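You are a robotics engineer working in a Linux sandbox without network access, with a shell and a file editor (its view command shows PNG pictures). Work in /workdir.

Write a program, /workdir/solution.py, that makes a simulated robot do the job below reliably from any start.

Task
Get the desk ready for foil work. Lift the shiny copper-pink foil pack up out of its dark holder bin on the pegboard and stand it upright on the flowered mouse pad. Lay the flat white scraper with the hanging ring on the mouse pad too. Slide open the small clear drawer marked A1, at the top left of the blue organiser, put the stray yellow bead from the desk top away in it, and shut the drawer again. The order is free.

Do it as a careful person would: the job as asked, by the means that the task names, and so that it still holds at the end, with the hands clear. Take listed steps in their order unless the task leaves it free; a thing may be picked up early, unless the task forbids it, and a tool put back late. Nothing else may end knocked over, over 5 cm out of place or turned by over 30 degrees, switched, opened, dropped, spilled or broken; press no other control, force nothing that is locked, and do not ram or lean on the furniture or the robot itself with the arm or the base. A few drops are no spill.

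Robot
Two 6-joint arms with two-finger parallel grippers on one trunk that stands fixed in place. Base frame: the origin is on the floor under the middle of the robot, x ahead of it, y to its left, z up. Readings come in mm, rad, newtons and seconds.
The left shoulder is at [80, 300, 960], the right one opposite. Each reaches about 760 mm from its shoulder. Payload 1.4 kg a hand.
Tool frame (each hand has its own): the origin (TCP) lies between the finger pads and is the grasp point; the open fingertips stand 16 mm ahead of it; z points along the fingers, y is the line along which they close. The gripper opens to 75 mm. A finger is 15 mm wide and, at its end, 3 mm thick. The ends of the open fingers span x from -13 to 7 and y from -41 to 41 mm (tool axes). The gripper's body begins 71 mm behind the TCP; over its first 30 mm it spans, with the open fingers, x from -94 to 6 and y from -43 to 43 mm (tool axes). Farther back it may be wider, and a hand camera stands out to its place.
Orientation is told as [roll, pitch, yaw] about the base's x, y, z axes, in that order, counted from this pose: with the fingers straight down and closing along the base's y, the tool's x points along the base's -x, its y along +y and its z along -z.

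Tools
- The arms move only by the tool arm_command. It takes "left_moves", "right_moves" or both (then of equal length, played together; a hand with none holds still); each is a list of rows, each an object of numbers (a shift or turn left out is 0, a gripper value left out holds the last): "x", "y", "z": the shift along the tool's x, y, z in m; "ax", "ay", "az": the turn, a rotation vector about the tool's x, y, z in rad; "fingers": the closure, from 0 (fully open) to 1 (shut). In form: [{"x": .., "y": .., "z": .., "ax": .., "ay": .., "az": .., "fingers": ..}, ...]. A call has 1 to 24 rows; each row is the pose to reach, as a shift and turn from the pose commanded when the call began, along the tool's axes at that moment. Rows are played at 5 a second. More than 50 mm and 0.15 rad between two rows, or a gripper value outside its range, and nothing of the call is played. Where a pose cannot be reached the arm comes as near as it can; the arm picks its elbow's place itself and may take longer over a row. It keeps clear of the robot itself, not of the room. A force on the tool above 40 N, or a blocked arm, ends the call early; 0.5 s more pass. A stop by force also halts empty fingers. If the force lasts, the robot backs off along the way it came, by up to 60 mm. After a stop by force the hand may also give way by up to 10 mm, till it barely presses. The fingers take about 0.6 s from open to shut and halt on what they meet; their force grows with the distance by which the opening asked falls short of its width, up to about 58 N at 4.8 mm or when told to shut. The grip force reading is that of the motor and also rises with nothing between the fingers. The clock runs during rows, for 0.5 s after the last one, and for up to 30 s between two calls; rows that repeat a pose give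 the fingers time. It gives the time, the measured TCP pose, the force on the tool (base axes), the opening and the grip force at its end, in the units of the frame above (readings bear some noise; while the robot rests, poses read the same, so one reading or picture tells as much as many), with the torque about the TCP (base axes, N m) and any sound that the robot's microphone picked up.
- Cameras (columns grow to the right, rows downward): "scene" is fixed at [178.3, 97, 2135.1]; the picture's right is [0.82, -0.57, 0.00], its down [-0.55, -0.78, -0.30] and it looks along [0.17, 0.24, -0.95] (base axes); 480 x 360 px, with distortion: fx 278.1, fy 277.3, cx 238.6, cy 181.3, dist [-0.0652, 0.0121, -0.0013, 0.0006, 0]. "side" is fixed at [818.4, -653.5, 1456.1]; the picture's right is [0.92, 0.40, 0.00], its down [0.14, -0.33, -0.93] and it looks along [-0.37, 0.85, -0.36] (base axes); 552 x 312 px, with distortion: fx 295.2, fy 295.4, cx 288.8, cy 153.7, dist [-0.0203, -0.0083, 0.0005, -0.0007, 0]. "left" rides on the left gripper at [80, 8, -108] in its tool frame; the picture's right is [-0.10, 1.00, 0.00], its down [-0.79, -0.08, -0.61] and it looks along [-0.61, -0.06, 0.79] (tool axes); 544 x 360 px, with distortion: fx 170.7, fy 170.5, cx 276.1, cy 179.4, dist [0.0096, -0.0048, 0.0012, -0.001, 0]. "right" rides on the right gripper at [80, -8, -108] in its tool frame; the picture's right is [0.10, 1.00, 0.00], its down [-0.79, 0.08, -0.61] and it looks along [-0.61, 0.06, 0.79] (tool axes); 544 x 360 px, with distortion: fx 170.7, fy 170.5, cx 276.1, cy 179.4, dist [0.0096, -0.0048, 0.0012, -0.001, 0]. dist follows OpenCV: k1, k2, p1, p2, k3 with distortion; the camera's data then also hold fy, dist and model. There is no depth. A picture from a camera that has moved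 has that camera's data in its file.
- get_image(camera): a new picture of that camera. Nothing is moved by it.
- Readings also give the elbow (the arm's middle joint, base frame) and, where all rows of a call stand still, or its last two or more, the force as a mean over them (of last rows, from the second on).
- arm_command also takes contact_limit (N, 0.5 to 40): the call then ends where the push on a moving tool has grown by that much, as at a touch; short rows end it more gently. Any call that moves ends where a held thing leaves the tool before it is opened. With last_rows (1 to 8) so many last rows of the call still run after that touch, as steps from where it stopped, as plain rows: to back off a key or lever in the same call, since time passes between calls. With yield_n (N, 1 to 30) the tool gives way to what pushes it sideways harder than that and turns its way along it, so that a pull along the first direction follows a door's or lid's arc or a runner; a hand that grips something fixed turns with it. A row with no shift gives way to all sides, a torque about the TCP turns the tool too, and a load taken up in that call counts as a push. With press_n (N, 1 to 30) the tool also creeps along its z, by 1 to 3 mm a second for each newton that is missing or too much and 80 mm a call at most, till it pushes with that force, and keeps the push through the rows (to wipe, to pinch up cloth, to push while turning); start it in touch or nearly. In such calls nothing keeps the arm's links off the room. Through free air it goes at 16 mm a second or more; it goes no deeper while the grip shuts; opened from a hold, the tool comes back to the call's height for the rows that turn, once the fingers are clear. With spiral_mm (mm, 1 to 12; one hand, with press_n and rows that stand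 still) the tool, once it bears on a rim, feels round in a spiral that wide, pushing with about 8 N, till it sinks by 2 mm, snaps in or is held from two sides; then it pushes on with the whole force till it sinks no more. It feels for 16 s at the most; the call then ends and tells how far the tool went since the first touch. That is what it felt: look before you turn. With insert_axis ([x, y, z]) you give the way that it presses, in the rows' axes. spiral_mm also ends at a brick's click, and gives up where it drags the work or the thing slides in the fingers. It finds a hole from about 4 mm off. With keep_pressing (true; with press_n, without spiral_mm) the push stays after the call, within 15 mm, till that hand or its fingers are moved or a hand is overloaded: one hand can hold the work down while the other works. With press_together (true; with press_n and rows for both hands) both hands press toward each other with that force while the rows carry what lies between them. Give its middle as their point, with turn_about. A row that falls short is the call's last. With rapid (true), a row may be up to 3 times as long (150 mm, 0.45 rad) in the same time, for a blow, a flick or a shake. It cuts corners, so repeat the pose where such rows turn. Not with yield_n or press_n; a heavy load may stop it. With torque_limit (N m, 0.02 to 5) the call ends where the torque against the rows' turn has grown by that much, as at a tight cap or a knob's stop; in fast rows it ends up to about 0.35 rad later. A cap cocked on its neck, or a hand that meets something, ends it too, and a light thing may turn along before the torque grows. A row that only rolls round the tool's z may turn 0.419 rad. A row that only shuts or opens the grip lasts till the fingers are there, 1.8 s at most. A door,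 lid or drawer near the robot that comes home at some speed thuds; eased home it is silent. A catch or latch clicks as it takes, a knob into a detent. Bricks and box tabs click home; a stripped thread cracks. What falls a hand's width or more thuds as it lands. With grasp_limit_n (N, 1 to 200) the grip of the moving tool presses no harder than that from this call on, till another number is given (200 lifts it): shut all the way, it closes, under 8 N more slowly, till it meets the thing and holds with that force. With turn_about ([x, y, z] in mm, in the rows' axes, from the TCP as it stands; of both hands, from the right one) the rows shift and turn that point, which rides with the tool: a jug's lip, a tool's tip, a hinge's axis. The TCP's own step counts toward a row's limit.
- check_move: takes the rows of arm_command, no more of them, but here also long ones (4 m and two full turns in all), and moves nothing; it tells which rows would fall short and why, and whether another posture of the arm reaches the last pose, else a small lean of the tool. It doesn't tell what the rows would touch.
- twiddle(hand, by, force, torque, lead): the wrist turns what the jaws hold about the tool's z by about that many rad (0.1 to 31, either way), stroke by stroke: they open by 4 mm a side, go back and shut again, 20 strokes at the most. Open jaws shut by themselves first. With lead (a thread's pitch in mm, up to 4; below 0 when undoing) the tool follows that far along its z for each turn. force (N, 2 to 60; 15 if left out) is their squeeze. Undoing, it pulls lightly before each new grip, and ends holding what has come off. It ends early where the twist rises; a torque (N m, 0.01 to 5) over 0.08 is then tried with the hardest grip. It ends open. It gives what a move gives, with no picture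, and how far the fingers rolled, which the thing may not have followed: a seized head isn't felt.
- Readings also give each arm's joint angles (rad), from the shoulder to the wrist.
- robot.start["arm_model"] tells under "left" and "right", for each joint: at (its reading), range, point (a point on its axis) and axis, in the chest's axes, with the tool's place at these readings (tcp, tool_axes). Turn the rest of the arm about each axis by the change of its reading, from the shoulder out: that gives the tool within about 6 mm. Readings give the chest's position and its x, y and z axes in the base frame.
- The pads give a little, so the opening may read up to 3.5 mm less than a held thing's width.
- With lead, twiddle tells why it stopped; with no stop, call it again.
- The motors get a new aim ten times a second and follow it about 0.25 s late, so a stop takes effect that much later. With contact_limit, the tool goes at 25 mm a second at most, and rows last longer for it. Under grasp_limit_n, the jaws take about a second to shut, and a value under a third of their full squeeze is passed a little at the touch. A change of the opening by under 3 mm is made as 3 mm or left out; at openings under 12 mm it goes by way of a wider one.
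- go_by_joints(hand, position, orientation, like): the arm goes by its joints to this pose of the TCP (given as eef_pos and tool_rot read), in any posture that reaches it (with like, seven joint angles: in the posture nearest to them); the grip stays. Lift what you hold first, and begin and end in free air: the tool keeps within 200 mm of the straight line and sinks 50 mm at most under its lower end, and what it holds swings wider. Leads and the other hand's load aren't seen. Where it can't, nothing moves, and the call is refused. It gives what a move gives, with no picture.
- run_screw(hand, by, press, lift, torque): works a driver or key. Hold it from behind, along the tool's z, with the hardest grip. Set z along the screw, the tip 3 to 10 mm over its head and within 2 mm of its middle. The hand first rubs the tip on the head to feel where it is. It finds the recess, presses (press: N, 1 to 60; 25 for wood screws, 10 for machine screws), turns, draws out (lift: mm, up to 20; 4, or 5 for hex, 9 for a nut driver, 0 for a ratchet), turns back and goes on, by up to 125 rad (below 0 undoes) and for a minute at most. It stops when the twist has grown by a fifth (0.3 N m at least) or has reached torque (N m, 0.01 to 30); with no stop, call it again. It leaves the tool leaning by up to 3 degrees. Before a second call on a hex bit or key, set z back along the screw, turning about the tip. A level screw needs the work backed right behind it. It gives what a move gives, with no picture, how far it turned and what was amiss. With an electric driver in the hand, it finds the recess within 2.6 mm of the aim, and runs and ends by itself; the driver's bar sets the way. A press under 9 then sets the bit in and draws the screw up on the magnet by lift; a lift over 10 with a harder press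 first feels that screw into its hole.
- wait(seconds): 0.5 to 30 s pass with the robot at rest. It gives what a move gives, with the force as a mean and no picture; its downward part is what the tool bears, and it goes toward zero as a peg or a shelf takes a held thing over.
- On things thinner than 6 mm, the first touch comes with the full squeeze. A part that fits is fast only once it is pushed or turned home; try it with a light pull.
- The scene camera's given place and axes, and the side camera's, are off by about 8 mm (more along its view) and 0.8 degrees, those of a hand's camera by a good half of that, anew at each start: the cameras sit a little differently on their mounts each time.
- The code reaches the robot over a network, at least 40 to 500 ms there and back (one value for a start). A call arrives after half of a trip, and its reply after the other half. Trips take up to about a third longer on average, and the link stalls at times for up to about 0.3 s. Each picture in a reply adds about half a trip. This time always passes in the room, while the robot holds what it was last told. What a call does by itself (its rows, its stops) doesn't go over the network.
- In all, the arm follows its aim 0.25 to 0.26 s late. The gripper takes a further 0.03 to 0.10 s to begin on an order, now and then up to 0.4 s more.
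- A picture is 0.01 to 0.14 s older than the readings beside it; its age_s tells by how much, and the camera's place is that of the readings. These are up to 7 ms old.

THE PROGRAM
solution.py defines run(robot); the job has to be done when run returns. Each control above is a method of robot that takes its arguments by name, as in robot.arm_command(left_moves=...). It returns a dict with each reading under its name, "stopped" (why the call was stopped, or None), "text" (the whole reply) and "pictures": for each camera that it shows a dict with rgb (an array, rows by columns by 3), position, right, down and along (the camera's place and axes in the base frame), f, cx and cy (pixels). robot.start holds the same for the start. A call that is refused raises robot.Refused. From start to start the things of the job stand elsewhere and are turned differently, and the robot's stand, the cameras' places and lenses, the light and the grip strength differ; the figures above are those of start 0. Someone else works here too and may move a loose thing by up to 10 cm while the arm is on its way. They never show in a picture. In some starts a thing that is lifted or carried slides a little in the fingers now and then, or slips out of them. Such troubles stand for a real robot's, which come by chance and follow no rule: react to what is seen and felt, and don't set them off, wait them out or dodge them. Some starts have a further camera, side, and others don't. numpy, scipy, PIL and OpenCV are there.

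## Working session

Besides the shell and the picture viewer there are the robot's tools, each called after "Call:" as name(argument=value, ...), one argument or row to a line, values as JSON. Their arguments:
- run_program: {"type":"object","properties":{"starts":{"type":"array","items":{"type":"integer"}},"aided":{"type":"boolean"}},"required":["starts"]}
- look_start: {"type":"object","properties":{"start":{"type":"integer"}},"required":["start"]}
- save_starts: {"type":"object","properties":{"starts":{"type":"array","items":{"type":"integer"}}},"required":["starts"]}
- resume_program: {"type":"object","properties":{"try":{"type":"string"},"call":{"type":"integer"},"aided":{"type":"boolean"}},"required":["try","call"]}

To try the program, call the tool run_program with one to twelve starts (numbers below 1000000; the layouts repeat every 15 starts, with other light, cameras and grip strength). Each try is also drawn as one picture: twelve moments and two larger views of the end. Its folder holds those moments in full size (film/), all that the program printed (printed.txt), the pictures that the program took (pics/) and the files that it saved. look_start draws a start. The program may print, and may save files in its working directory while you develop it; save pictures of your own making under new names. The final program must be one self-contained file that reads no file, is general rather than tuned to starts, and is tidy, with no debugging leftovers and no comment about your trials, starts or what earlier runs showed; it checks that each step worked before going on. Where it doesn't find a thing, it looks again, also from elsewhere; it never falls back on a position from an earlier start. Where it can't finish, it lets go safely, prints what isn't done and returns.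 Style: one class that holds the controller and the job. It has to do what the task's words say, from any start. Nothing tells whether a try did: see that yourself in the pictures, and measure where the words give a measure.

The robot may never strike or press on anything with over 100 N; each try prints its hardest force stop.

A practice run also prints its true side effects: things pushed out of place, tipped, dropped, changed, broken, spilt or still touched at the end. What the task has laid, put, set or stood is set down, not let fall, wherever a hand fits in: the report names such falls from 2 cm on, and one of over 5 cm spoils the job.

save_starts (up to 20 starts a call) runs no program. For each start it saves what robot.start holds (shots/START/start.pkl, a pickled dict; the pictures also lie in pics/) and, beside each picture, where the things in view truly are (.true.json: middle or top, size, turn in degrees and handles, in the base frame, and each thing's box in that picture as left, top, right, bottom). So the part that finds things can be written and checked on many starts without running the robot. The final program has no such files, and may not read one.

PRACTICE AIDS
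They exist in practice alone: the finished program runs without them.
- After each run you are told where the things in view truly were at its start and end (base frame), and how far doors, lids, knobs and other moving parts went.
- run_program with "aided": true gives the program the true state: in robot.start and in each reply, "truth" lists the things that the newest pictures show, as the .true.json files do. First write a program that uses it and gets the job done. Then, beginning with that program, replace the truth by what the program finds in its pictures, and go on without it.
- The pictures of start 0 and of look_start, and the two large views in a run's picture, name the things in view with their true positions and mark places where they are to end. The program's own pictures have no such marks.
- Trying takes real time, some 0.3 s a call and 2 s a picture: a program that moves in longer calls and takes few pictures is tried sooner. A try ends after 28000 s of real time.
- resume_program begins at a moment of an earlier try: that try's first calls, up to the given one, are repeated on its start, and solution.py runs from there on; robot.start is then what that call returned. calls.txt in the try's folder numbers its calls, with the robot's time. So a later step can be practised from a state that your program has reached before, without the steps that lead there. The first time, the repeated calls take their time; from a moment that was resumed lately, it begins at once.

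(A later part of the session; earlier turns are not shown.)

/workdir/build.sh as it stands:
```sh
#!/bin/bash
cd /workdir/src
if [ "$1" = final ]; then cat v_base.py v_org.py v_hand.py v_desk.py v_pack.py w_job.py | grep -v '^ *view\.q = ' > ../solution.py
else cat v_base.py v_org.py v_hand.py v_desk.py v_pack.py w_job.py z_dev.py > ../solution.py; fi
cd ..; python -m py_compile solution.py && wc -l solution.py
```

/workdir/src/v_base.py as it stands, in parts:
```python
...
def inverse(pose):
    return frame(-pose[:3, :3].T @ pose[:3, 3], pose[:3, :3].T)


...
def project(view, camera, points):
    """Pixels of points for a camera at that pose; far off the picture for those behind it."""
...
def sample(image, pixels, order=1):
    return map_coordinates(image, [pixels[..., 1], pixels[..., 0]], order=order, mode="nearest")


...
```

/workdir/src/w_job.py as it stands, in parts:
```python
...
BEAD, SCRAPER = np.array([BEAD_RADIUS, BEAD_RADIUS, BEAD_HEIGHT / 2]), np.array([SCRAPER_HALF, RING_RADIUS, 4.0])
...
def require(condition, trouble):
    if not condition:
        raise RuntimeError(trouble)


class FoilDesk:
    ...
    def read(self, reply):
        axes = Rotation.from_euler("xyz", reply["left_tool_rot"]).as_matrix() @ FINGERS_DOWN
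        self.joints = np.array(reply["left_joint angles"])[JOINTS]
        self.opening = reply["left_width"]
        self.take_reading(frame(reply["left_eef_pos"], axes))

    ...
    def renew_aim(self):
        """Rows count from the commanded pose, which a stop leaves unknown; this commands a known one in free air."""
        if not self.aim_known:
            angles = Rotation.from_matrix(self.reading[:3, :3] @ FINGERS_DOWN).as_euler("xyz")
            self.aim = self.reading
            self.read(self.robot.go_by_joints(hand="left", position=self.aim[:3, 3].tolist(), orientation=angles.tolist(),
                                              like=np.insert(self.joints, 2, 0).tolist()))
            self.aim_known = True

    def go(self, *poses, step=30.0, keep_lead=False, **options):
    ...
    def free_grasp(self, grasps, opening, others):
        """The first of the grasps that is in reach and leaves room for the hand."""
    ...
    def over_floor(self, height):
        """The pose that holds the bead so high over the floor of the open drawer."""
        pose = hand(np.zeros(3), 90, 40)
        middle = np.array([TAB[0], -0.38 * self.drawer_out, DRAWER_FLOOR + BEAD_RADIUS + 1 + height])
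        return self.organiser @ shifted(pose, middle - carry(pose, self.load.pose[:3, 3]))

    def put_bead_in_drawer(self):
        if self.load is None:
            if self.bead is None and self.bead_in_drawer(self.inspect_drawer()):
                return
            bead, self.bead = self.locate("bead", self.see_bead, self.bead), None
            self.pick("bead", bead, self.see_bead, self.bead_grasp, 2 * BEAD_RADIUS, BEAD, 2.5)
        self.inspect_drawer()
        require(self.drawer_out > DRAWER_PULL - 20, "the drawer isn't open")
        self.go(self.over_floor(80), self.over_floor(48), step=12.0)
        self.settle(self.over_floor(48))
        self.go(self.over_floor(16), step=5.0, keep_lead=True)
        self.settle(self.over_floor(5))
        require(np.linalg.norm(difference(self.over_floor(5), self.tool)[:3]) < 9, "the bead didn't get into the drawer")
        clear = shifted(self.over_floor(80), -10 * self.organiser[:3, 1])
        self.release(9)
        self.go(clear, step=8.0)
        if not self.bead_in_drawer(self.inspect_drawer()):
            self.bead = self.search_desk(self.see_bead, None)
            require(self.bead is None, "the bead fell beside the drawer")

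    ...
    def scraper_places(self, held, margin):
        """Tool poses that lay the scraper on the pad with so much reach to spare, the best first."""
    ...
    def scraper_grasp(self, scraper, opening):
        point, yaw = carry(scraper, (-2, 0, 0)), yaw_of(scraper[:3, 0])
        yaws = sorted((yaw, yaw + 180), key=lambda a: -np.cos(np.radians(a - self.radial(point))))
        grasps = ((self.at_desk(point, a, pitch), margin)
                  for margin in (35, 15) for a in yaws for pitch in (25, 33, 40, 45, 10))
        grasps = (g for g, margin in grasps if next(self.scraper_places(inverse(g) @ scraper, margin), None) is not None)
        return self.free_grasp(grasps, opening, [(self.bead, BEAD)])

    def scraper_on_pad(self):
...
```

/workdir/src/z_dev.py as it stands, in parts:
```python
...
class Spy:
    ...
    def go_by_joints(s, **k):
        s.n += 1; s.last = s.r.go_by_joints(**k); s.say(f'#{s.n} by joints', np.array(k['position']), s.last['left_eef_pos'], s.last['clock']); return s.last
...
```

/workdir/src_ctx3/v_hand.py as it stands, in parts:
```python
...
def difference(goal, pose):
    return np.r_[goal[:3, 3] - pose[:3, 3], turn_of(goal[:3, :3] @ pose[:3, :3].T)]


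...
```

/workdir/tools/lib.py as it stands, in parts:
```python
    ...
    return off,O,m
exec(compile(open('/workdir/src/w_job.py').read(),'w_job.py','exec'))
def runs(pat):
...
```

```bash
cd /workdir && cat src/z_dev.py; cat src/v_pack.py; sed -n 150,161p src/v_org.py
```

```text
import pickle, traceback, inspect
np.set_printoptions(precision=1, suppress=True, linewidth=250)


def where():
    names = [f.function + ':' + str(f.lineno) for f in inspect.stack()[2:10] if f.function not in ('run', '<module>', 'play', 'look', 'go', 'settle', 'feel', 'fingers', 'travel', 'attempt', 'tried', 'wrapped') and 'solution' in f.filename]
    return '<'.join(names[:2])


class Spy:
    def __init__(s, robot):
        s.r = robot; s.start = robot.start; s.last = robot.start; s.pic = None; s.truth = None; s.n = 0; s.say = None
    def __getattr__(s, k):
        return getattr(s.r, k)
    def arm_command(s, **k):
        s.n += 1; s.last = s.r.arm_command(**k); return s.last
    def go_by_joints(s, **k):
        s.n += 1; s.last = s.r.go_by_joints(**k); s.say(f'#{s.n} by joints', np.array(k['position']), s.last['left_eef_pos'], s.last['clock']); return s.last
    def check_move(s, **k):
        s.n += 1; r = s.r.check_move(**k)
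        if 'every row' not in r['text']: s.say(f'#{s.n} check_move', r['text'][:200].replace('\n', ' '))
        return r
    def get_image(s, **k):
        s.n += 1; r = s.r.get_image(**k); s.truth = r.get('truth'); return r


class Dev(FoilDesk):
    def __init__(s, robot):
        s.log = []; s.out = open('trace.txt', 'w'); s.quiet = False; s.steps = []
        super().__init__(Spy(robot)); s.robot.say = s.say
    def say(s, *a):
        print(*a, file=s.out, flush=True)
    def play(s, aims, opening=None, **o):
        ok = False
        try:
            super().play(aims, opening, **o); ok = True
        finally:
            r = s.robot.last; s.steps.append((s.tool[:3, 3], difference(s.aim, s.reading)[:3]))
            extra = [l[:120] for l in r['text'].split('\n') if 'sound' in l or 'heard' in l or 'out of reach' in l]
            if not s.quiet or not ok or extra:
                s.say(f"#{s.robot.n} t{r['clock']:.0f}", where(), 'at', s.tool[:3, 3], np.round(angles_of(s.tool)), 'lag', difference(s.reading, s.aim)[:3], 'F', r['left_contact_force'], 'w', r['left_width'], r['left_grip_force'], '' if ok else 'STOP ' + (r['stopped'] or '')[:160], extra or '')
    def settle(s, goal, *a, **k):
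        n = s.robot.n; s.quiet = True
        try: super().settle(goal, *a, **k)
        finally: s.quiet = False
        r = s.robot.last
        s.say(f"#{s.robot.n} t{r['clock']:.0f}", where(), 'settle', s.robot.n - n, 'err', difference(s.tool, goal)[:3], 'lead', difference(s.aim, s.reading)[:3], 'F', r['left_contact_force'], 'w', r['left_width'])
    def feel(s, goal, way, *a, **k):
        s.quiet = True; s.steps = []
        try: ok = super().feel(goal, way, *a, **k)
        finally: s.quiet = False
        r = s.robot.last
        s.say(f"#{s.robot.n} t{r['clock']:.0f}", where(), 'FEEL', round(ok, 1), 'err', difference(s.tool, goal)[:3], 'lead', difference(s.aim, s.reading)[:3], 'F', r['left_contact_force'], 'gap/lead', ' '.join(f'{(goal[:3, 3] - p) @ way:.1f}/{l @ way:.0f}' for p, l in s.steps))
        return ok
    def inspect_drawer(s):
        v = super().inspect_drawer(); s.say('   DRAWER', s.drawer_out, 'mark', s.shut_mark, 'q', v.q); return v
    def tried(s, step):
        def wrapped():
            try: step()
            except Exception as e:
                s.say('TROUBLE', step.__name__, repr(e), '' if isinstance(e, RuntimeError) else traceback.format_exc()); raise
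        wrapped.__name__ = step.__name__
        return super().tried(wrapped)
    def look(s):
        v = super().look()
        s.log.append(dict(tag=where(), rgb=v.rgb.astype(np.uint8), lens=v.lens, dist=v.dist, pose=v.pose, tool=s.tool, mount=s.mount, opening=s.opening, truth=s.robot.truth, joints=s.joints, n=s.robot.n,
                          state={k: x for k, x in s.__dict__.items() if k in ('organiser', 'desk', 'pad', 'bead', 'scraper', 'pack', 'drawer_out', 'offsets', 'load')}))
        s.say(f'#{s.robot.n} LOOK', len(s.log) - 1, where())
        return v


_swing = pack_swing
def pack_swing(view, *a):
    r = _swing(view, *a); print('swing', view.q, file=open('extra.txt', 'a')); return r


def run(robot):
    d = Dev(robot)
    try:
        d.run()
    except Exception:
        d.say(traceback.format_exc()); print(traceback.format_exc()[-500:])
    pickle.dump(d.log, open('log.pkl', 'wb'))


# Half the foil pack's width, thickness and height; its frame has z along its height.
PACK = np.array([30.0, 12.5, 65.0])
FOIL_FRINGE = 1.0  # pixels by which the foil's colour falls short of its outline
PACK_CORNERS = np.array([(2 * np.array(signs) - 1) * (PACK - 3 + 3 * axis)
                         for signs in np.ndindex(2, 2, 2) for axis in np.eye(3)])


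def copper(view):
    """From 0 to 1, how much each pixel has the foil's colour."""
    red, green, blue = np.moveaxis(cv2.GaussianBlur(balanced(view), (0, 0), 0.6), 2, 0)
    warmth = red - blue
    strength = np.clip(warmth / (0.3 * np.minimum(red, 0.8 * np.percentile(red, 60)) + 4), 0, 1)
    off_hue = np.abs(green - blue - 0.22 * warmth) - 0.12 * warmth
    return strength * np.clip((6 - off_hue) / 4, 0, 1) * ~view.hidden


def pack_outline(view, pose):
    """Points along the pack's outline in its own frame, their pixels, and the normals that point into it."""
    pixels = project(view, view.pose, carry(pose, PACK_CORNERS))
    order = cv2.convexHull(pixels.astype(np.float32), returnPoints=False).ravel()
    points, tangents = [], []
    for a, b in zip(PACK_CORNERS[order], PACK_CORNERS[np.roll(order, -1)]):
        count = int(np.linalg.norm(b - a) / 2.5) - 2
        points += [a + (b - a) * (k + 1.5) / (count + 2) for k in range(count)]
        tangents += [unit(b - a)] * count
    points, tangents = np.array(points).reshape(-1, 3), np.array(tangents).reshape(-1, 3)
    pixels, across = normals(view, view.pose, carry(pose, points), tangents @ pose[:3, :3].T)
    return points, pixels, -across


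def fit_pack(view, guess, spread):
    """Pulls a guess of the pack's pose onto its outline; spread is the doubt in each shift and turn."""
    image, change = copper(view), np.zeros(6)
    free = cv2.erode((~view.hidden).astype(np.float32), np.ones((5, 5)))
    for span in (12, 7, 4, 3, 2.5):
        points, pixels, across = pack_outline(view, nudged(guess, change * spread))
        seen, good = edge_steps(image, pixels, across, span, 0.22)
        good &= in_picture(view, seen, 3) & (sample(free, seen) > 0.9) & (sample(image, seen - 3 * across) < 0.45)
        if good.sum() < 20:
            return None

        def misses(x):
            off = project(view, view.pose, carry(nudged(guess, x * spread), points[good])) - seen[good]
            return np.r_[(np.sum(off * across[good], 1) + FOIL_FRINGE) / 1.2, x]

        fit = least_squares(misses, change, loss="soft_l1")
        change = fit.x
    on_line = points[good][np.abs(fit.fun[:-6]) < 1.2]
    sides = [np.sum((sign * on_line[:, 0] > PACK[0] - 3.5) & (np.abs(on_line[:, 2]) < PACK[2] - 4)) for sign in (1, -1)]
    view.q = (sides, len(on_line), int(good.sum()))
    return nudged(guess, change * spread) if min(sides) >= 6 and len(on_line) > 0.7 * good.sum() else None


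def wall_heading(view, towards):
    """The heading into the wall that lies roughly that way, from the level and upright edges on it."""
    grey = np.clip(255 * np.sqrt(view.rgb.mean(2) / 255), 0, 255).astype(np.uint8)
    ends = cv2.createLineSegmentDetector().detect(grey)[0].reshape(-1, 2, 2)
    ends = ends[sample(view.hidden.astype(np.float32), ends.mean(1)) < 0.5]
    first, second = (rays(view, view.pose, ends[:, k]) for k in (0, 1))
    planes = np.cross(first, second)
    length = np.linalg.norm(planes, axis=1)
    keep = (length > 0.07) & (unit(first + second) @ heading(towards) > 0.6)
    angles = towards + np.arange(-0.6, 0.6, 0.005)
    lines = np.vstack([[heading(angle + np.pi / 2) for angle in angles], UP])
    votes = []
    for roll in np.arange(-0.06, 0.06, 0.004):
        slant = np.abs(unit(planes[keep]) @ turn(roll * heading(towards)) @ lines.T)
        votes.append(length[keep] @ np.exp(-(np.minimum(slant[:, :-1], slant[:, -1:]) / 0.012) ** 2))
    return angles[np.max(votes, 0).argmax()]


def find_shelved_pack(view):
    """The pose of the pack that sticks up out of a dark bin (y into the wall)."""
    mask = cv2.morphologyEx((copper(view) > 0.5).astype(np.uint8), cv2.MORPH_OPEN, np.ones((3, 3)))
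    mask = cv2.morphologyEx(mask, cv2.MORPH_CLOSE, np.ones((3, 3)))
    for outline in sorted(outlines(mask, 120), key=cv2.contourArea, reverse=True)[:6]:
        way = rays(view, view.pose, outline)
        towards = np.arctan2(*way.mean(0)[1::-1])
        ahead = way @ heading(towards)
        across, rise = way @ heading(towards + np.pi / 2) / ahead, way[:, 2] / ahead
        reach = 2 * PACK[0] / np.ptp(np.percentile(across, [3, 97]))
        if not 0.7 < np.ptp(rise) / np.ptp(across) < 2 or reach > 700:
            continue
        wall = wall_heading(view, towards)
        middle = view.pose[:3, 3] + (reach + PACK[1]) * heading(towards) + (reach * rise.max() - PACK[2]) * UP
        pose = fit_pack(view, level_frame(middle, wall - np.pi / 2), np.array([30, 30, 20, 0.01, 0.01, 0.003]))
        if pose is not None:
            foot, beside = (project(view, view.pose, carry(pose, [(x, -30, z) for z in zs for x in xs])) for xs, zs in (
                ((-15, 0, 15), (-40, -28)), ((-50, 50), (10, 25, 40))))
            if np.median(sample(view.rgb.max(2), foot)) < 0.75 * np.median(sample(view.rgb.max(2), beside)):
                return pose
    return None


def pivoted(pack, pivot, angle):
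    spin = turn(angle * pack[:3, 0])
    return frame(pivot + spin @ (pack[:3, 3] - pivot), spin @ pack[:3, :3])


def pack_swing(view, pack, pivot):
    """The angle by which the held pack has swung about the fingers, told by how wide its lower half looks."""
    shades, foil = cv2.split(np.log(cv2.GaussianBlur(view.rgb, (0, 0), 0.8) + 15)), copper(view)
    side, shift, slant, height = np.meshgrid(
        (-1, 1), np.arange(-4, 4.1, 0.5), (-0.03, 0, 0.03), np.arange(-55, -9, 3), indexing="ij")
    points = np.stack([side * (PACK[0] - 1) + shift + slant * (height + 30), 3.5 - PACK[1] + 0 * side, height], -1)

    def fit(angle):
        pose = pivoted(pack, pivot, angle)
        pixels = project(view, view.pose, carry(pose, points))
        inward = unit(project(view, view.pose, carry(pose, points - side[..., None] * [1, 0, 0])) - pixels + 1e-9)
        steps = [sample(shade, pixels + 1.5 * inward) - sample(shade, pixels - 1.5 * inward) for shade in shades]
        edge = np.minimum(np.linalg.norm(steps, axis=0), 0.6)
        edge += 0.3 * (sample(foil, pixels + 6 * inward) - sample(foil, pixels - 2 * inward))
        seen = in_picture(view, pixels)
        return np.max(np.sum(np.sum(edge * seen, -1) / np.maximum(seen.sum(-1), 6), 0))

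    angle = max(np.radians(np.arange(-20, 21)), key=fit)
    view.q = (round(fit(angle), 2), np.degrees(angle))
    return angle if fit(angle) > 1.1 else 0.0


def foil_evidence(view, pad):
    """Three images: where foil shows against the desk or the pad's print, where these show, and what is in sight."""
    rgb = cv2.GaussianBlur(balanced(view), (0, 0), 0.8)
    shade, foil = np.log(rgb + 15), copper(view)
    pixels = np.argwhere(np.ones_like(foil))[:, ::-1]
    places = carry(inverse(pad), on_level(view, view.pose, pixels, pad[2, 3])).reshape(rgb.shape)[..., :2]
    beyond = np.max(np.abs(places) - PAD, 2)
    printed = (beyond < -5) & ~view.hidden
    if printed.sum() > 300:
        x, y = np.moveaxis(np.clip(places / PAD, -1.1, 1.1), 2, 0)
        terms, weight = np.dstack([np.ones_like(x), x, y, y * y, y ** 3, x * y]), np.ones((printed.sum(), 1))
        for scale in np.geomspace(0.4, 0.05, 9):
            off = shade - terms @ np.linalg.lstsq(terms[printed] * weight, shade[printed] * weight, rcond=None)[0]
            weight = 1 / (1 + np.sum(off[printed] ** 2, 1, keepdims=True) / scale ** 2)
        odd = np.clip(np.linalg.norm(off - 0.5 * off.mean(2, keepdims=True), axis=2) / 0.08 - 0.6, 0, 1)
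        petals = rgb[..., 0] > 0.9 * np.percentile(rgb[..., 0], 88)
        foil = np.where(beyond < 6, foil * odd * ~petals, foil)
    foil = cv2.morphologyEx(foil.astype(np.float32), cv2.MORPH_OPEN, np.ones((3, 3)))
    foil = cv2.morphologyEx(foil, cv2.MORPH_CLOSE, np.ones((9, 9)))
    bare = (np.ptp(rgb, axis=2) < 0.16 * (rgb[..., 1] + 30)) & (rgb[..., 1] > 0.4 * np.percentile(rgb, 85))
    ground = (1 - foil) * np.where(bare | (beyond < 8), 1, 0.4)
    return (np.dstack([foil, ground, np.ones_like(foil)]) * ~view.hidden[..., None]).astype(np.float32)


def silhouette_score(view, evidence, pose):
    """How well the pack's outline at that pose is filled with foil and has the desk or the pad around it."""
    sums = []
    for corners in (PACK_CORNERS, PACK_CORNERS + 10 * np.sign(PACK_CORNERS)):
        pixels = project(view, view.pose, carry(pose, corners))
        if not in_picture(view, pixels, -150).all():
            return 0.0
        hull = cv2.convexHull((16 * pixels).round().astype(np.int32))
        mask = cv2.fillConvexPoly(np.zeros(view.hidden.shape, np.uint8), hull, 1, shift=4)
        totals = np.array(cv2.mean(evidence, mask)[:3]) * cv2.countNonZero(mask)
        sums.append(np.r_[totals, cv2.contourArea(hull) / 256])
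    inside, around = (part / max(part[2], 0.75 * part[3], 1) for part in (sums[0], sums[1] - sums[0]))
    return inside[0] + around[1] - 1


def find_loose_pack(view, centre, desk, pad):
    """The pose of the pack where it stands, lies flat or lies on its side, on the desk or on the pad."""
    evidence, found = foil_evidence(view, pad), []
    for posture in (np.eye(3), turn([np.pi / 2, 0, 0]), turn([0, np.pi / 2, 0])):
        height = desk + PAD_THICKNESS / 2 + np.abs(posture[2]) @ PACK

        def placed(x):
            return frame((x[0], x[1], height), turn(x[2] * UP) @ posture)

        def miss(x):
            return -silhouette_score(view, evidence, placed(x))

        foil, seen, places = plan_view(view, evidence[..., 0], centre, 320, 4.0, height)
        blobs = cv2.GaussianBlur(foil * seen, (0, 0), 6) - cv2.GaussianBlur(foil * seen, (0, 0), 16)
        peaks = np.argwhere((blobs == cv2.dilate(blobs, np.ones((15, 15)))) & (blobs > 0.1))
        starts = [np.r_[places[r, c, :2], angle] for r, c in peaks for angle in np.arange(12) * np.pi / 12]
        for start in sorted(starts, key=miss)[:3]:
            fit = polish(miss, start, (12, 12, 0.2))
            found.append((-fit.fun, placed(fit.x)))
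    score, pose = max(found, key=lambda f: f[0], default=(0, None))
    view.q = (round(score, 2), pose)
    return pose if score > 0.5 else None
    pattern = -np.exp(-(np.linalg.norm(spots[:, None] - ink, axis=2).min(1) / 1.3) ** 2)
    pattern = unit(pattern - pattern.mean())
    places = LABEL + np.insert(spots, 1, 0, axis=1)
    outs = np.arange(-6, 108, 0.25)
    likeness = []
    for aside in (-1.5, -0.75, 0, 0.75, 1.5):
        values = sample(view.rgb.mean(2), project(view, camera, places + np.outer(outs, [0, -1, 0])[:, None] + [aside, 0, 0]))
        values -= values.mean(1, keepdims=True)
        likeness.append(values @ pattern / (np.linalg.norm(values, axis=1) + 20))
    likeness = np.max(likeness, 0)
    view.q = likeness.max().round(2)
    return outs[likeness.argmax()] if likeness.max() > 0.55 else None
```

```bash
cd /workdir && python - <<'E'
import re
def rep(f,a,b):
    s=open(f).read(); assert s.count(a)==1,(f,a,s.count(a)); open(f,'w').write(s.replace(a,b))
rep('src/v_org.py','''        values = sample(view.rgb.mean(2), project(view, camera, places + np.outer(outs, [0, -1, 0])[:, None] + [aside, 0, 0]))
''','''        pixels = project(view, camera, places + np.outer(outs, [0, -1, 0])[:, None] + [aside, 0, 0])
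        values = sample(view.rgb.mean(2), pixels)
''')
rep('src/w_job.py','''            self.read(self.robot.go_by_joints(hand="left", position=self.aim[:3, 3].tolist(), orientation=angles.tolist(),
                                              like=np.insert(self.joints, 2, 0).tolist()))
''','''            self.read(self.robot.go_by_joints(
                hand="left", position=self.aim[:3, 3].tolist(), orientation=angles.tolist(),
                like=np.insert(self.joints, 2, 0).tolist()))
''')
rep('src/w_job.py','''        require(np.linalg.norm(difference(self.over_floor(5), self.tool)[:3]) < 9, "the bead didn't get into the drawer")
''','''        miss = np.linalg.norm(difference(self.over_floor(5), self.tool)[:3])
        require(miss < 9, "the bead didn't get into the drawer")
''')
rep('src/w_job.py','''        grasps = (g for g, margin in grasps if next(self.scraper_places(inverse(g) @ scraper, margin), None) is not None)
        return self.free_grasp(grasps, opening, [(self.bead, BEAD)])
''','''        useful = (grasp for grasp, margin in grasps
                  if next(self.scraper_places(inverse(grasp) @ scraper, margin), None) is not None)
        return self.free_grasp(useful, opening, [(self.bead, BEAD)])
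''')
s=open('src/v_base.py').read()
open('src/v_base.py','w').write('''"""Gets the desk ready for foil work, with the left arm and its hand camera.

The bead goes into drawer A1, which is shut again; the scraper is laid and the foil pack stood on the mouse pad.
Poses are 4 x 4 matrices in the base frame, in millimetres.
"""
'''+s)
E
./build.sh; awk 'length>120{print FILENAME": "FNR}' src/[vw]_*.py
```

```text
1602 solution.py
```

Call:
run_program(
  starts=[104,111,102,110],
  aided=true,
)

```text
start 104: the program ran to its end; ended at 273 s after 263 calls; force stops 0; side effects: none; picture: runs/015_start104/film.png
truly, at the start (base frame, mm): foil flake pack middle [426.0, 694.0, 1244.0], turned -45.0 degrees; mouse pad middle [559.0, -34.0, 736.0], turned -12.0 degrees; scraper middle [468.0, 256.0, 739.0], turned -45.0 degrees; bead organiser drawer middle [696.0, 318.0, 907.0], slid to 0.0 (shut 0.0, open 101.0); chunky bead middle [280.0, 52.0, 743.0], turned 150.0 degrees; two-way radio volume knob middle [598.0, 478.0, 883.0], turned to 0.0 degrees (shut 0.0, open 120.0); two-way radio talk button middle [572.0, 509.0, 837.0], slid to -0.0 (shut 0.0, open 3.0); two-way radio middle [590.0, 488.0, 872.0], turned -49.0 degrees; two-way radio volume knob middle [550.0, 534.0, 883.0], turned to 0.0 degrees (shut 0.0, open 120.0); hand cream tube middle [660.0, 295.0, 1000.0], turned -61.0 degrees; two-way radio middle [639.0, 432.0, 872.0], turned -49.0 degrees; two-way radio middle [541.0, 544.0, 872.0], turned -49.0 degrees; two-way radio talk button middle [523.0, 565.0, 837.0], slid to -0.0 (shut 0.0, open 3.0); bead organiser drawer middle [696.0, 318.0, 858.0], slid to 0.0 (shut 0.0, open 101.0); radio charger middle [566.0, 516.0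, 757.0], turned -49.0 degrees; bead organiser drawer middle [696.0, 318.0, 809.0], slid to 0.0 (shut 0.0, open 101.0)
truly, at the end (base frame, mm): foil flake pack middle [588.0, -41.0, 803.0], turned -164.0 degrees; mouse pad middle [559.0, -34.0, 736.0], turned -12.0 degrees; scraper middle [490.0, -13.0, 742.0], turned 168.0 degrees; bead organiser drawer middle [696.0, 318.0, 907.0], slid to 0.0 (shut 0.0, open 101.0); chunky bead middle [691.0, 314.0, 907.0], turned -140.0 degrees; spray glue can middle [721.0, -290.0, 870.0], turned -45.0 degrees; hand cream tube middle [660.0, 295.0, 1000.0], turned -61.0 degrees; sealed snap tub middle [767.0, -364.0, 834.0], turned -48.0 degrees; sealed snap tub middle [767.0, -364.0, 768.0], turned -43.0 degrees; two-way radio middle [590.0, 488.0, 872.0], turned -49.0 degrees; bead tube middle [677.0, 315.0, 808.0], turned 30.0 degrees; two-way radio middle [541.0, 544.0, 872.0], turned -49.0 degrees; bead organiser drawer middle [696.0, 318.0, 858.0], slid to 0.0 (shut 0.0, open 101.0); two-way radio middle [639.0, 432.0, 872.0], turned -49.0 degrees; bead tube middle [713.0, 249.0, 857.0], turned 30.0 degrees; hand gel bottle middle [728.0, 168.0, 1003.0], turned -45.0 degrees
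truly, parts that move: bead organiser drawer slides from 0 (shut) to 101 (open) mm: 0 at the start, 0 to 85.3 on the way, 0 at the end; two-way radio volume knob turns from 0 (shut) to 120 (open) degrees: 0 at the start, 0 to 0 on the way, 0 at the end; two-way radio talk button slides from 0 (shut) to 3 (open) mm: -0 at the start, -0 to -0 on the way, -0 at the end; two-way radio volume knob turns from 0 (shut) to 120 (open) degrees: 0 at the start, 0 to 0 on the way, 0 at the end; two-way radio volume knob turns from 0 (shut) to 120 (open) degrees: 0 at the start, 0 to 0 on the way, 0 at the end; vinyl plotter go button slides from 0 (shut) to 3 (open) mm: -0 at the start, -0 to -0 on the way, -0 at the end; two-way radio volume knob turns from 0 (shut) to 120 (open) degrees: 0 at the start, 0 to 0 on the way, 0 at the end; two-way radio volume knob turns from 0 (shut) to 120 (open) degrees: 0 at the start, 0 to 0 on the way, 0 at the end
The desk is ready.

start 111: the program ran to its end; ended at 259 s after 241 calls; force stops 0; side effects: none; picture: runs/015_start111/film.png
truly, at the start (base frame, mm): foil flake pack middle [426.0, 694.0, 1244.0], turned -45.0 degrees; mouse pad middle [574.0, -34.0, 736.0], turned 131.0 degrees; scraper middle [468.0, 256.0, 739.0], turned -45.0 degrees; bead organiser drawer middle [696.0, 318.0, 907.0], slid to 0.0 (shut 0.0, open 101.0); chunky bead middle [360.0, 67.0, 743.0], turned 78.0 degrees; two-way radio volume knob middle [598.0, 478.0, 883.0], turned to 0.0 degrees (shut 0.0, open 120.0); two-way radio middle [590.0, 488.0, 872.0], turned -49.0 degrees; two-way radio volume knob middle [550.0, 534.0, 883.0], turned to 0.0 degrees (shut 0.0, open 120.0); two-way radio middle [639.0, 432.0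, 872.0], turned -49.0 degrees; hand cream tube middle [660.0, 295.0, 1000.0], turned -61.0 degrees; two-way radio middle [541.0, 544.0, 872.0], turned -49.0 degrees; two-way radio talk button middle [523.0, 565.0, 837.0], slid to -0.0 (shut 0.0, open 3.0); bead organiser drawer middle [696.0, 318.0, 858.0], slid to 0.0 (shut 0.0, open 101.0); radio charger middle [566.0, 516.0, 757.0], turned -49.0 degrees; bead organiser drawer middle [696.0, 318.0, 809.0], slid to 0.0 (shut 0.0, open 101.0); two-way radio volume knob middle [501.0, 591.0, 883.0], turned to 0.0 degrees (shut 0.0, open 120.0)
truly, at the end (base frame, mm): foil flake pack middle [646.0, -81.0, 803.0], turned -143.0 degrees; mouse pad middle [574.0, -34.0, 736.0], turned 131.0 degrees; scraper middle [512.0, -37.0, 742.0], turned -138.0 degrees; bead organiser drawer middle [696.0, 318.0, 907.0], slid to 0.0 (shut 0.0, open 101.0); chunky bead middle [693.0, 315.0, 907.0], turned 146.0 degrees; spray glue can middle [721.0, -290.0, 870.0], turned -45.0 degrees; hand cream tube middle [660.0, 295.0, 1000.0], turned -61.0 degrees; sealed snap tub middle [767.0, -364.0, 834.0], turned -48.0 degrees; sealed snap tub middle [767.0, -364.0, 768.0], turned -43.0 degrees; two-way radio volume knob middle [550.0, 534.0, 883.0], turned to 0.0 degrees (shut 0.0, open 120.0); vinyl plotter go button middle [346.0, 622.0, 882.0], slid to -0.0 (shut 0.0, open 3.0); two-way radio middle [590.0, 488.0, 872.0], turned -49.0 degrees; two-way radio volume knob middle [501.0, 591.0, 883.0], turned to 0.0 degrees (shut 0.0, open 120.0); bead organiser drawer middle [696.0, 318.0, 858.0], slid to 0.0 (shut 0.0, open 101.0); two-way radio middle [639.0, 432.0, 872.0], turned -49.0 degrees; two-way radio middle [541.0, 544.0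, 872.0], turned -49.0 degrees
truly, parts that move: bead organiser drawer slides from 0 (shut) to 101 (open) mm: 0 at the start, 0 to 86 on the way, 0 at the end; two-way radio volume knob turns from 0 (shut) to 120 (open) degrees: 0 at the start, 0 to 0 on the way, 0 at the end; two-way radio volume knob turns from 0 (shut) to 120 (open) degrees: 0 at the start, 0 to 0 on the way, 0 at the end; two-way radio talk button slides from 0 (shut) to 3 (open) mm: -0 at the start, -0 to -0 on the way, -0 at the end; two-way radio volume knob turns from 0 (shut) to 120 (open) degrees: 0 at the start, 0 to 0 on the way, 0 at the end; vinyl plotter go button slides from 0 (shut) to 3 (open) mm: -0 at the start, -0 to -0 on the way, -0 at the end; two-way radio volume knob turns from 0 (shut) to 120 (open) degrees: 0 at the start, 0 to 0 on the way, 0 at the end; two-way radio volume knob turns from 0 (shut) to 120 (open) degrees: 0 at the start, 0 to 0 on the way, 0 at the end
The desk is ready.

start 102: the program ran to its end; ended at 286 s after 246 calls; force stops 0; side effects: none; picture: runs/015_start102/film.png
truly, at the start (base frame, mm): foil flake pack middle [462.0, 658.0, 1244.0], turned -45.0 degrees; mouse pad middle [523.0, 26.0, 736.0], turned -123.0 degrees; scraper middle [503.0, 220.0, 739.0], turned -45.0 degrees; bead organiser drawer middle [731.0, 283.0, 907.0], slid to 0.0 (shut 0.0, open 101.0); chunky bead middle [371.0, 91.0, 743.0], turned -154.0 degrees; bead organiser top row first drawer top [732.0, 284.0, 897.0], turned -61.0 degrees; two-way radio volume knob middle [585.0, 499.0, 883.0], turned to 0.0 degrees (shut 0.0, open 120.0); two-way radio middle [625.0, 453.0, 872.0], turned -49.0 degrees; two-way radio middle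 [577.0, 509.0, 872.0], turned -49.0 degrees; two-way radio talk button middle [558.0, 530.0, 837.0], slid to -0.0 (shut 0.0, open 3.0); two-way radio volume knob middle [536.0, 556.0, 883.0], turned to 0.0 degrees (shut 0.0, open 120.0); two-way radio middle [675.0, 396.0, 872.0], turned -49.0 degrees; radio charger middle [601.0, 481.0, 757.0], turned -49.0 degrees; two-way radio middle [528.0, 565.0, 872.0], turned -49.0 degrees; two-way radio talk button middle [509.0, 586.0, 837.0], slid to -0.0 (shut 0.0, open 3.0); hand cream tube middle [695.0, 260.0, 1000.0], turned -61.0 degrees
truly, at the end (base frame, mm): foil flake pack middle [558.0, 33.0, 803.0], turned -119.0 degrees; mouse pad middle [522.0, 26.0, 736.0], turned -123.0 degrees; scraper middle [486.0, -35.0, 742.0], turned -124.0 degrees; bead organiser drawer middle [731.0, 283.0, 907.0], slid to 0.0 (shut 0.0, open 101.0); chunky bead middle [720.0, 278.0, 907.0], turned -91.0 degrees; bead organiser top row first drawer top [732.0, 284.0, 897.0], turned -61.0 degrees; spray glue can middle [757.0, -325.0, 870.0], turned -45.0 degrees; hand cream tube middle [695.0, 260.0, 1000.0], turned -61.0 degrees; sealed snap tub middle [803.0, -400.0, 834.0], turned -48.0 degrees; two-way radio middle [577.0, 509.0, 872.0], turned -49.0 degrees; two-way radio middle [625.0, 453.0, 872.0], turned -49.0 degrees; sealed snap tub middle [803.0, -400.0, 768.0], turned -43.0 degrees; two-way radio middle [528.0, 565.0, 872.0], turned -49.0 degrees; two-way radio middle [675.0, 396.0, 872.0], turned -49.0 degrees; bead tube middle [712.0, 280.0, 808.0], turned 30.0 degrees
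truly, parts that move: bead organiser drawer slides from 0 (shut) to 101 (open) mm: 0 at the start, 0 to 88.1 on the way, 0 at the end; two-way radio volume knob turns from 0 (shut) to 120 (open) degrees: 0 at the start, 0 to 0 on the way, 0 at the end; two-way radio talk button slides from 0 (shut) to 3 (open) mm: -0 at the start, -0 to -0 on the way, -0 at the end; two-way radio volume knob turns from 0 (shut) to 120 (open) degrees: 0 at the start, 0 to 0 on the way, 0 at the end; vinyl plotter go button slides from 0 (shut) to 3 (open) mm: -0 at the start, -0 to -0 on the way, -0 at the end; two-way radio volume knob turns from 0 (shut) to 120 (open) degrees: 0 at the start, 0 to 0 on the way, 0 at the end; vinyl plotter load button slides from 0 (shut) to 3 (open) mm: -0 at the start, -0 to -0 on the way, -0 at the end; two-way radio volume knob turns from 0 (shut) to 120 (open) degrees: 0 at the start, 0 to 0 on the way, 0 at the end
The desk is ready.

start 110: the program ran to its end; ended at 330 s after 247 calls; force stops 0; side effects: none; picture: runs/015_start110/film.png
truly, at the start (base frame, mm): foil flake pack middle [462.0, 658.0, 1244.0], turned -45.0 degrees; mouse pad middle [608.0, -133.0, 736.0], turned 124.0 degrees; scraper middle [503.0, 220.0, 739.0], turned -45.0 degrees; bead organiser drawer middle [731.0, 283.0, 907.0], slid to 0.0 (shut 0.0, open 101.0); chunky bead middle [461.0, 52.0, 743.0], turned -146.0 degrees; bead organiser top row first drawer top [732.0, 284.0, 897.0], turned -61.0 degrees; two-way radio volume knob middle [585.0, 499.0, 883.0], turned to 0.0 degrees (shut 0.0, open 120.0); two-way radio middle [625.0, 453.0, 872.0], turned -49.0 degrees; two-way radio middle [577.0, 509.0, 872.0], turned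 -49.0 degrees; two-way radio talk button middle [558.0, 530.0, 837.0], slid to -0.0 (shut 0.0, open 3.0); two-way radio volume knob middle [536.0, 556.0, 883.0], turned to 0.0 degrees (shut 0.0, open 120.0); two-way radio middle [675.0, 396.0, 872.0], turned -49.0 degrees; radio charger middle [601.0, 481.0, 757.0], turned -49.0 degrees; two-way radio middle [528.0, 565.0, 872.0], turned -49.0 degrees; two-way radio talk button middle [509.0, 586.0, 837.0], slid to -0.0 (shut 0.0, open 3.0); hand cream tube middle [695.0, 260.0, 1000.0], turned -61.0 degrees
truly, at the end (base frame, mm): foil flake pack middle [605.0, -81.0, 803.0], turned -85.0 degrees; mouse pad middle [608.0, -133.0, 736.0], turned 124.0 degrees; scraper middle [552.0, -133.0, 742.0], turned -146.0 degrees; bead organiser drawer middle [731.0, 283.0, 907.0], slid to 0.0 (shut 0.0, open 101.0); bead organiser top row first drawer top [732.0, 284.0, 897.0], turned -61.0 degrees; spray glue can middle [757.0, -325.0, 870.0], turned -45.0 degrees; hand cream tube middle [695.0, 260.0, 1000.0], turned -61.0 degrees; sealed snap tub middle [803.0, -400.0, 834.0], turned -48.0 degrees; two-way radio middle [577.0, 509.0, 872.0], turned -49.0 degrees; two-way radio middle [625.0, 453.0, 872.0], turned -49.0 degrees; sealed snap tub middle [803.0, -400.0, 768.0], turned -43.0 degrees; two-way radio middle [528.0, 565.0, 872.0], turned -49.0 degrees; two-way radio middle [675.0, 396.0, 872.0], turned -49.0 degrees; bead organiser drawer middle [731.0, 283.0, 858.0], slid to 0.0 (shut 0.0, open 101.0); radio charger middle [601.0, 481.0, 757.0], turned -49.0 degrees
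truly, parts that move: bead organiser drawer slides from 0 (shut) to 101 (open) mm: 0 at the start, 0 to 86.1 on the way, 0 at the end; two-way radio volume knob turns from 0 (shut) to 120 (open) degrees: 0 at the start, 0 to 0 on the way, 0 at the end; two-way radio talk button slides from 0 (shut) to 3 (open) mm: -0 at the start, -0 to -0 on the way, -0 at the end; two-way radio volume knob turns from 0 (shut) to 120 (open) degrees: 0 at the start, 0 to 0 on the way, 0 at the end; vinyl plotter go button slides from 0 (shut) to 3 (open) mm: -0 at the start, -0 to -0 on the way, -0 at the end; two-way radio volume knob turns from 0 (shut) to 120 (open) degrees: 0 at the start, 0 to 0 on the way, 0 at the end; vinyl plotter load button slides from 0 (shut) to 3 (open) mm: -0 at the start, -0 to -0 on the way, -0 at the end; two-way radio volume knob turns from 0 (shut) to 120 (open) degrees: 0 at the start, 0 to 0 on the way, 0 at the end
The desk is ready.
```

```bash
cd /workdir && for d in runs/015_*; do echo == $d; grep -E 'FEEL|DRAWER|TROUBLE|STOP|check_move|heard|grip:' $d/trace.txt | cut -c1-260; cat $d/extra.txt; done
```

```text
== runs/015_start102
   DRAWER 0.0 mark 0.5 q 0.88
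   DRAWER 87.25 mark 0.5 q 0.88
#68 t75 pick:1174<put_bead_in_drawer:1298 FEEL 2.2 err [-2.1  0.9  2.1] lead [  2.   -2.8 -11.5] F [-4.0, 1.9, 7.3] gap/lead 20.7/6 17.3/6 13.2/5 8.6/3 5.2/3 2.5/3 2.2/6 2.3/9 2.1/12
#78 t85 grip:1188<pick:1182 at [374.1  91.6 754. ] [-33.  14.] lag [-0.8  2.3 -4.1] F [1.6, -2.0, -0.6] w 20.0 25.7  
   DRAWER 87.25 mark 0.5 q 0.86
   DRAWER 87.5 mark 0.5 q 0.86
   DRAWER 87.0 mark 0.5 q 0.86
#122 t134 shut_drawer:1271 FEEL inf err [ 1.5  2.2 -0.4] lead [ 7.4  2.7 -5.5] F [-11.3, 0.5, 1.2] gap/lead 81.4/4 72.2/4 63.1/3 54.4/4 45.5/4 36.2/4 26.9/3 18.7/3 13.6/4 9.8/4 6.6/3 5.4/3 3.8/3 2.5/4 1.3/4 -0.5/4 -2.0/4 -2.1/5 -2.2/6 -2.4/8
   DRAWER 0.0 mark 0.5 q 0.87
#153 t168 pick:1174<lay_scraper:1349 FEEL -1.4 err [-0.4  0.3 -1.4] lead [ -0.3  -0.4 -14.8] F [-5.0, 1.2, 6.6] gap/lead 22.1/7 17.2/6 13.0/5 9.9/5 6.2/4 3.7/5 1.3/5 -1.0/6 -1.1/9 -1.3/12 -1.4/15
#157 t173 grip:1188<pick:1182 at [503.6 216.  746.6] [45. 25.] lag [-0.2 -0.6  3.7] F [-2.5, 0.3, 1.4] w 19.1 25.8  
#179 t199 set_down:1197<lay_scraper:1356 FEEL 1.7 err [ 0.5 -0.4  1.6] lead [ -0.7   0.2 -15.7] F [-3.5, 3.0, 4.8] gap/lead 41.1/8 30.3/6 26.0/8 22.7/9 17.2/7 15.2/8 11.2/7 6.7/6 3.4/6 2.1/7 1.7/10 1.6/13 1.6/16
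#208 t235 grip:1188<take_shelved_pack:1395 at [ 469.3  657.7 1265.3] [45. 76.] lag [1.9 0.8 0.9] F [1.3, 0.0, 0.1] w 58.9 8.1  
#231 t270 set_down:1197<stand_pack:1467 FEEL 3.4 err [ 4.5 -3.   3.5] lead [ -3.1   0.6 -13.8] F [-3.3, 1.6, 5.5] gap/lead 44.0/-2 37.1/-0 29.2/0 22.5/-0 18.5/-1 16.8/0 14.0/1 11.2/1 6.8/-1 4.1/-0 4.1/3 3.7/5 3.5/8 3.3/11 3.5/14
swing (np.float64(1.54), np.float64(-4.0))
== runs/015_start104
   DRAWER 0.0 mark 0.75 q 0.89
   DRAWER 84.0 mark 0.75 q 0.86
#69 t67 pick:1174<put_bead_in_drawer:1298 FEEL 2.3 err [ 0.9 -1.6  2.4] lead [ -1.7   3.2 -12.8] F [-1.4, 2.1, 9.5] gap/lead 19.4/3 15.9/3 12.4/2 11.8/4 8.0/4 5.5/4 2.9/4 2.6/7 2.5/10 2.4/13
#84 t80 grip:1188<pick:1182 at [279.9  63.2 750.2] [-47.  13.] lag [ 0.6 -1.3 -1.5] F [1.0, -1.8, -0.2] w 18.4 21.1  
   DRAWER 84.0 mark 0.75 q 0.87
   DRAWER 84.5 mark 0.75 q 0.85
   DRAWER 84.0 mark 0.75 q 0.87
#129 t125 shut_drawer:1271 FEEL inf err [ 2.   1.6 -0.5] lead [ 9.2  4.3 -0.6] F [-15.9, 0.7, 2.2] gap/lead 78.1/7 69.6/8 60.9/8 51.3/8 42.7/8 33.8/8 25.6/9 17.0/8 11.9/8 9.5/9 6.1/8 4.5/8 3.3/8 1.6/8 0.5/9 -2.2/7 -2.3/9 -2.5/10
   DRAWER -0.5 mark 0.75 q 0.88
#163 t156 pick:1174<lay_scraper:1349 FEEL -1.9 err [-1.4  0.4 -2.1] lead [  2.5   0.9 -11.1] F [0.1, -0.3, 5.8] gap/lead 20.3/6 17.7/7 14.4/6 11.4/6 6.2/4 3.6/5 -0.2/4 -1.9/5 -2.0/8 -2.1/11
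#171 t164 grip:1188<pick:1182 at [502.1 201.1 747.4] [44. 26.] lag [ 0.2 -1.1  4.3] F [-1.4, -0.5, 0.7] w 19.0 21.4  
#193 t189 set_down:1197<lay_scraper:1356 FEEL 3.7 err [ 0.4 -1.   3.7] lead [ -0.6   1.5 -14.2] F [-3.8, 2.6, 2.9] gap/lead 46.0/8 38.2/10 30.5/11 21.6/8 17.4/7 14.0/7 9.7/5 6.8/5 4.9/6 4.8/9 4.4/12 3.7/14
#224 t223 grip:1188<take_shelved_pack:1395 at [ 439.3  693.9 1261.2] [45. 75.] lag [-1.4 -0.6 -1.5] F [-2.7, -1.9, -4.3] w 58.7 8.0  
#248 t258 set_down:1197<stand_pack:1467 FEEL -5.7 err [ 1.1 -2.8 -5.7] lead [ -1.    2.8 -15.3] F [-5.7, 2.2, 3.6] gap/lead 46.5/7 37.8/7 30.1/8 24.3/8 17.8/6 15.2/6 11.6/6 7.5/4 3.4/3 0.4/3 -2.5/3 -4.9/4 -5.2/7 -5.0/10 -5.7/12 -5.7/15
swing (np.float64(1.52), np.float64(-4.0))
== runs/015_start110
   DRAWER 0.0 mark 0.5 q 0.87
   DRAWER 85.0 mark 0.5 q 0.84
#70 t86 pick:1174<put_bead_in_drawer:1298 FEEL 1.3 err [ 0.1 -0.   1.2] lead [ -1.1  -0.1 -14.8] F [-3.9, 3.3, 5.6] gap/lead 19.6/6 16.7/6 14.2/7 10.9/7 7.7/6 3.9/6 1.7/6 1.6/9 1.3/12 1.2/15
#81 t99 grip:1188<pick:1182 at [453.3  53.5 755.3] [-32.  14.] lag [-2.3  2.7 -6.5] F [1.2, -0.2, 0.4] w 20.0 21.1  
   DRAWER 85.5 mark 0.5 q 0.86
   DRAWER 85.25 mark 0.5 q 0.85
   DRAWER 85.25 mark 0.5 q 0.87
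#129 t160 shut_drawer:1271 FEEL -2.3 err [ 1.7  1.7 -0.8] lead [11.5  2.2 -1.7] F [-16.6, 0.6, 2.2] gap/lead 79.1/6 72.2/8 62.4/7 54.3/8 44.5/7 35.1/7 26.8/7 18.5/7 12.6/7 9.7/7 6.0/6 5.0/7 4.6/8 2.8/7 1.7/8 -0.4/7 -1.8/7 -2.0/8 -2.2/10 -2.4/11
   DRAWER 0.0 mark 0.5 q 0.89
#160 t203 pick:1174<lay_scraper:1349 FEEL -1.2 err [ 0.9 -0.  -1.1] lead [ -2.5   1.3 -12.7] F [-2.2, -0.9, 6.9] gap/lead 19.1/3 15.2/2 12.2/2 9.6/3 8.8/5 6.1/5 4.7/7 -0.4/5 -0.5/7 -0.8/10 -1.1/13
#163 t207 grip:1188<pick:1182 at [492.3 211.6 747.3] [44. 46.] lag [ 2.9 -1.2  3.9] F [0.5, -0.1, 1.4] w 19.1 23.2  
#184 t235 set_down:1197<lay_scraper:1356 FEEL 4.2 err [ 1.4 -2.3  4.2] lead [ -2.4   1.6 -14.4] F [-8.5, 7.0, 4.6] gap/lead 50.3/9 40.0/7 29.8/6 23.8/6 21.1/7 19.4/9 14.8/7 12.8/8 11.5/10 5.7/7 4.8/9 4.5/12 4.2/14
#212 t275 grip:1188<take_shelved_pack:1395 at [ 457.9  656.6 1268.3] [45. 76.] lag [-0.  -0.1  1. ] F [1.7, 0.5, 1.7] w 58.6 8.1  
#232 t310 set_down:1197<stand_pack:1467 FEEL 6.6 err [0.8 0.2 6.6] lead [ -0.5  -0.4 -13.7] F [-5.4, 4.8, 4.8] gap/lead 41.5/3 30.9/1 28.8/6 23.3/6 20.0/6 16.9/6 16.1/8 12.7/8 7.2/5 6.9/8 6.7/11 6.6/14
swing (np.float64(1.58), np.float64(-2.0))
== runs/015_start111
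   DRAWER 0.0 mark 1.0 q 0.87
   DRAWER 84.75 mark 1.0 q 0.86
#69 t68 pick:1174<put_bead_in_drawer:1298 FEEL 0.7 err [ 0.5 -0.5  0.6] lead [ -2.6   1.8 -12.5] F [-2.1, 1.2, 7.6] gap/lead 21.4/5 17.6/5 12.6/3 10.3/4 7.8/5 5.0/5 1.9/5 1.1/7 0.7/10 0.6/13
#78 t76 grip:1188<pick:1182 at [347.9  66.8 756.6] [-39.  14.] lag [-3.   2.3 -4.1] F [-0.6, 1.3, 0.2] w 20.2 22.0  
   DRAWER 84.5 mark 1.0 q 0.84
   DRAWER 84.25 mark 1.0 q 0.83
   DRAWER 84.5 mark 1.0 q 0.87
#121 t121 shut_drawer:1271 FEEL inf err [1.5 1.8 0. ] lead [9.3 3.1 0.5] F [-11.1, -0.4, 0.6] gap/lead 80.6/8 72.2/8 64.1/9 54.2/8 45.2/8 36.4/8 27.1/8 18.6/8 13.0/8 9.3/8 8.4/9 6.0/9 4.3/9 2.7/9 1.2/9 -0.4/8 -1.5/9 -2.2/10
   DRAWER 0.25 mark 1.0 q 0.86
#152 t153 pick:1174<lay_scraper:1349 FEEL -1.3 err [ 0.1 -0.3 -1.4] lead [ -1.7   0.7 -13. ] F [-1.7, -0.1, 7.0] gap/lead 18.9/3 16.8/4 14.0/4 11.2/5 9.2/6 4.8/4 1.5/4 -0.9/4 -1.0/7 -1.3/10 -1.4/13
#155 t157 grip:1188<pick:1182 at [459.1 247.4 751. ] [44. 25.] lag [1.6 0.3 3.5] F [0.0, -0.4, 1.3] w 19.1 22.2  
#177 t181 set_down:1197<lay_scraper:1356 FEEL 0.9 err [ 0.9 -0.6  0.9] lead [ -1.4   0.5 -14.2] F [1.5, -1.2, 4.7] gap/lead 47.3/6 39.3/7 30.4/8 20.7/4 17.5/4 14.5/4 11.7/4 10.2/5 8.6/7 3.7/5 1.9/6 1.4/9 1.5/12 0.9/14
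#204 t212 grip:1188<take_shelved_pack:1395 at [ 424.4  687.8 1274.7] [44. 76.] lag [-0.9 -0.3  2.7] F [2.1, 2.3, 5.0] w 58.7 8.8  
#226 t244 set_down:1197<stand_pack:1467 FEEL 3.3 err [ 1.8 -0.5  3.2] lead [ -1.8   1.  -14. ] F [-4.2, 2.0, 2.2] gap/lead 39.8/-0 32.3/1 26.5/2 20.9/2 17.5/1 17.4/4 14.6/4 14.3/7 10.7/6 7.4/6 5.6/7 3.8/9 2.8/11 3.2/14
swing (np.float64(1.54), np.float64(-1.0))
```

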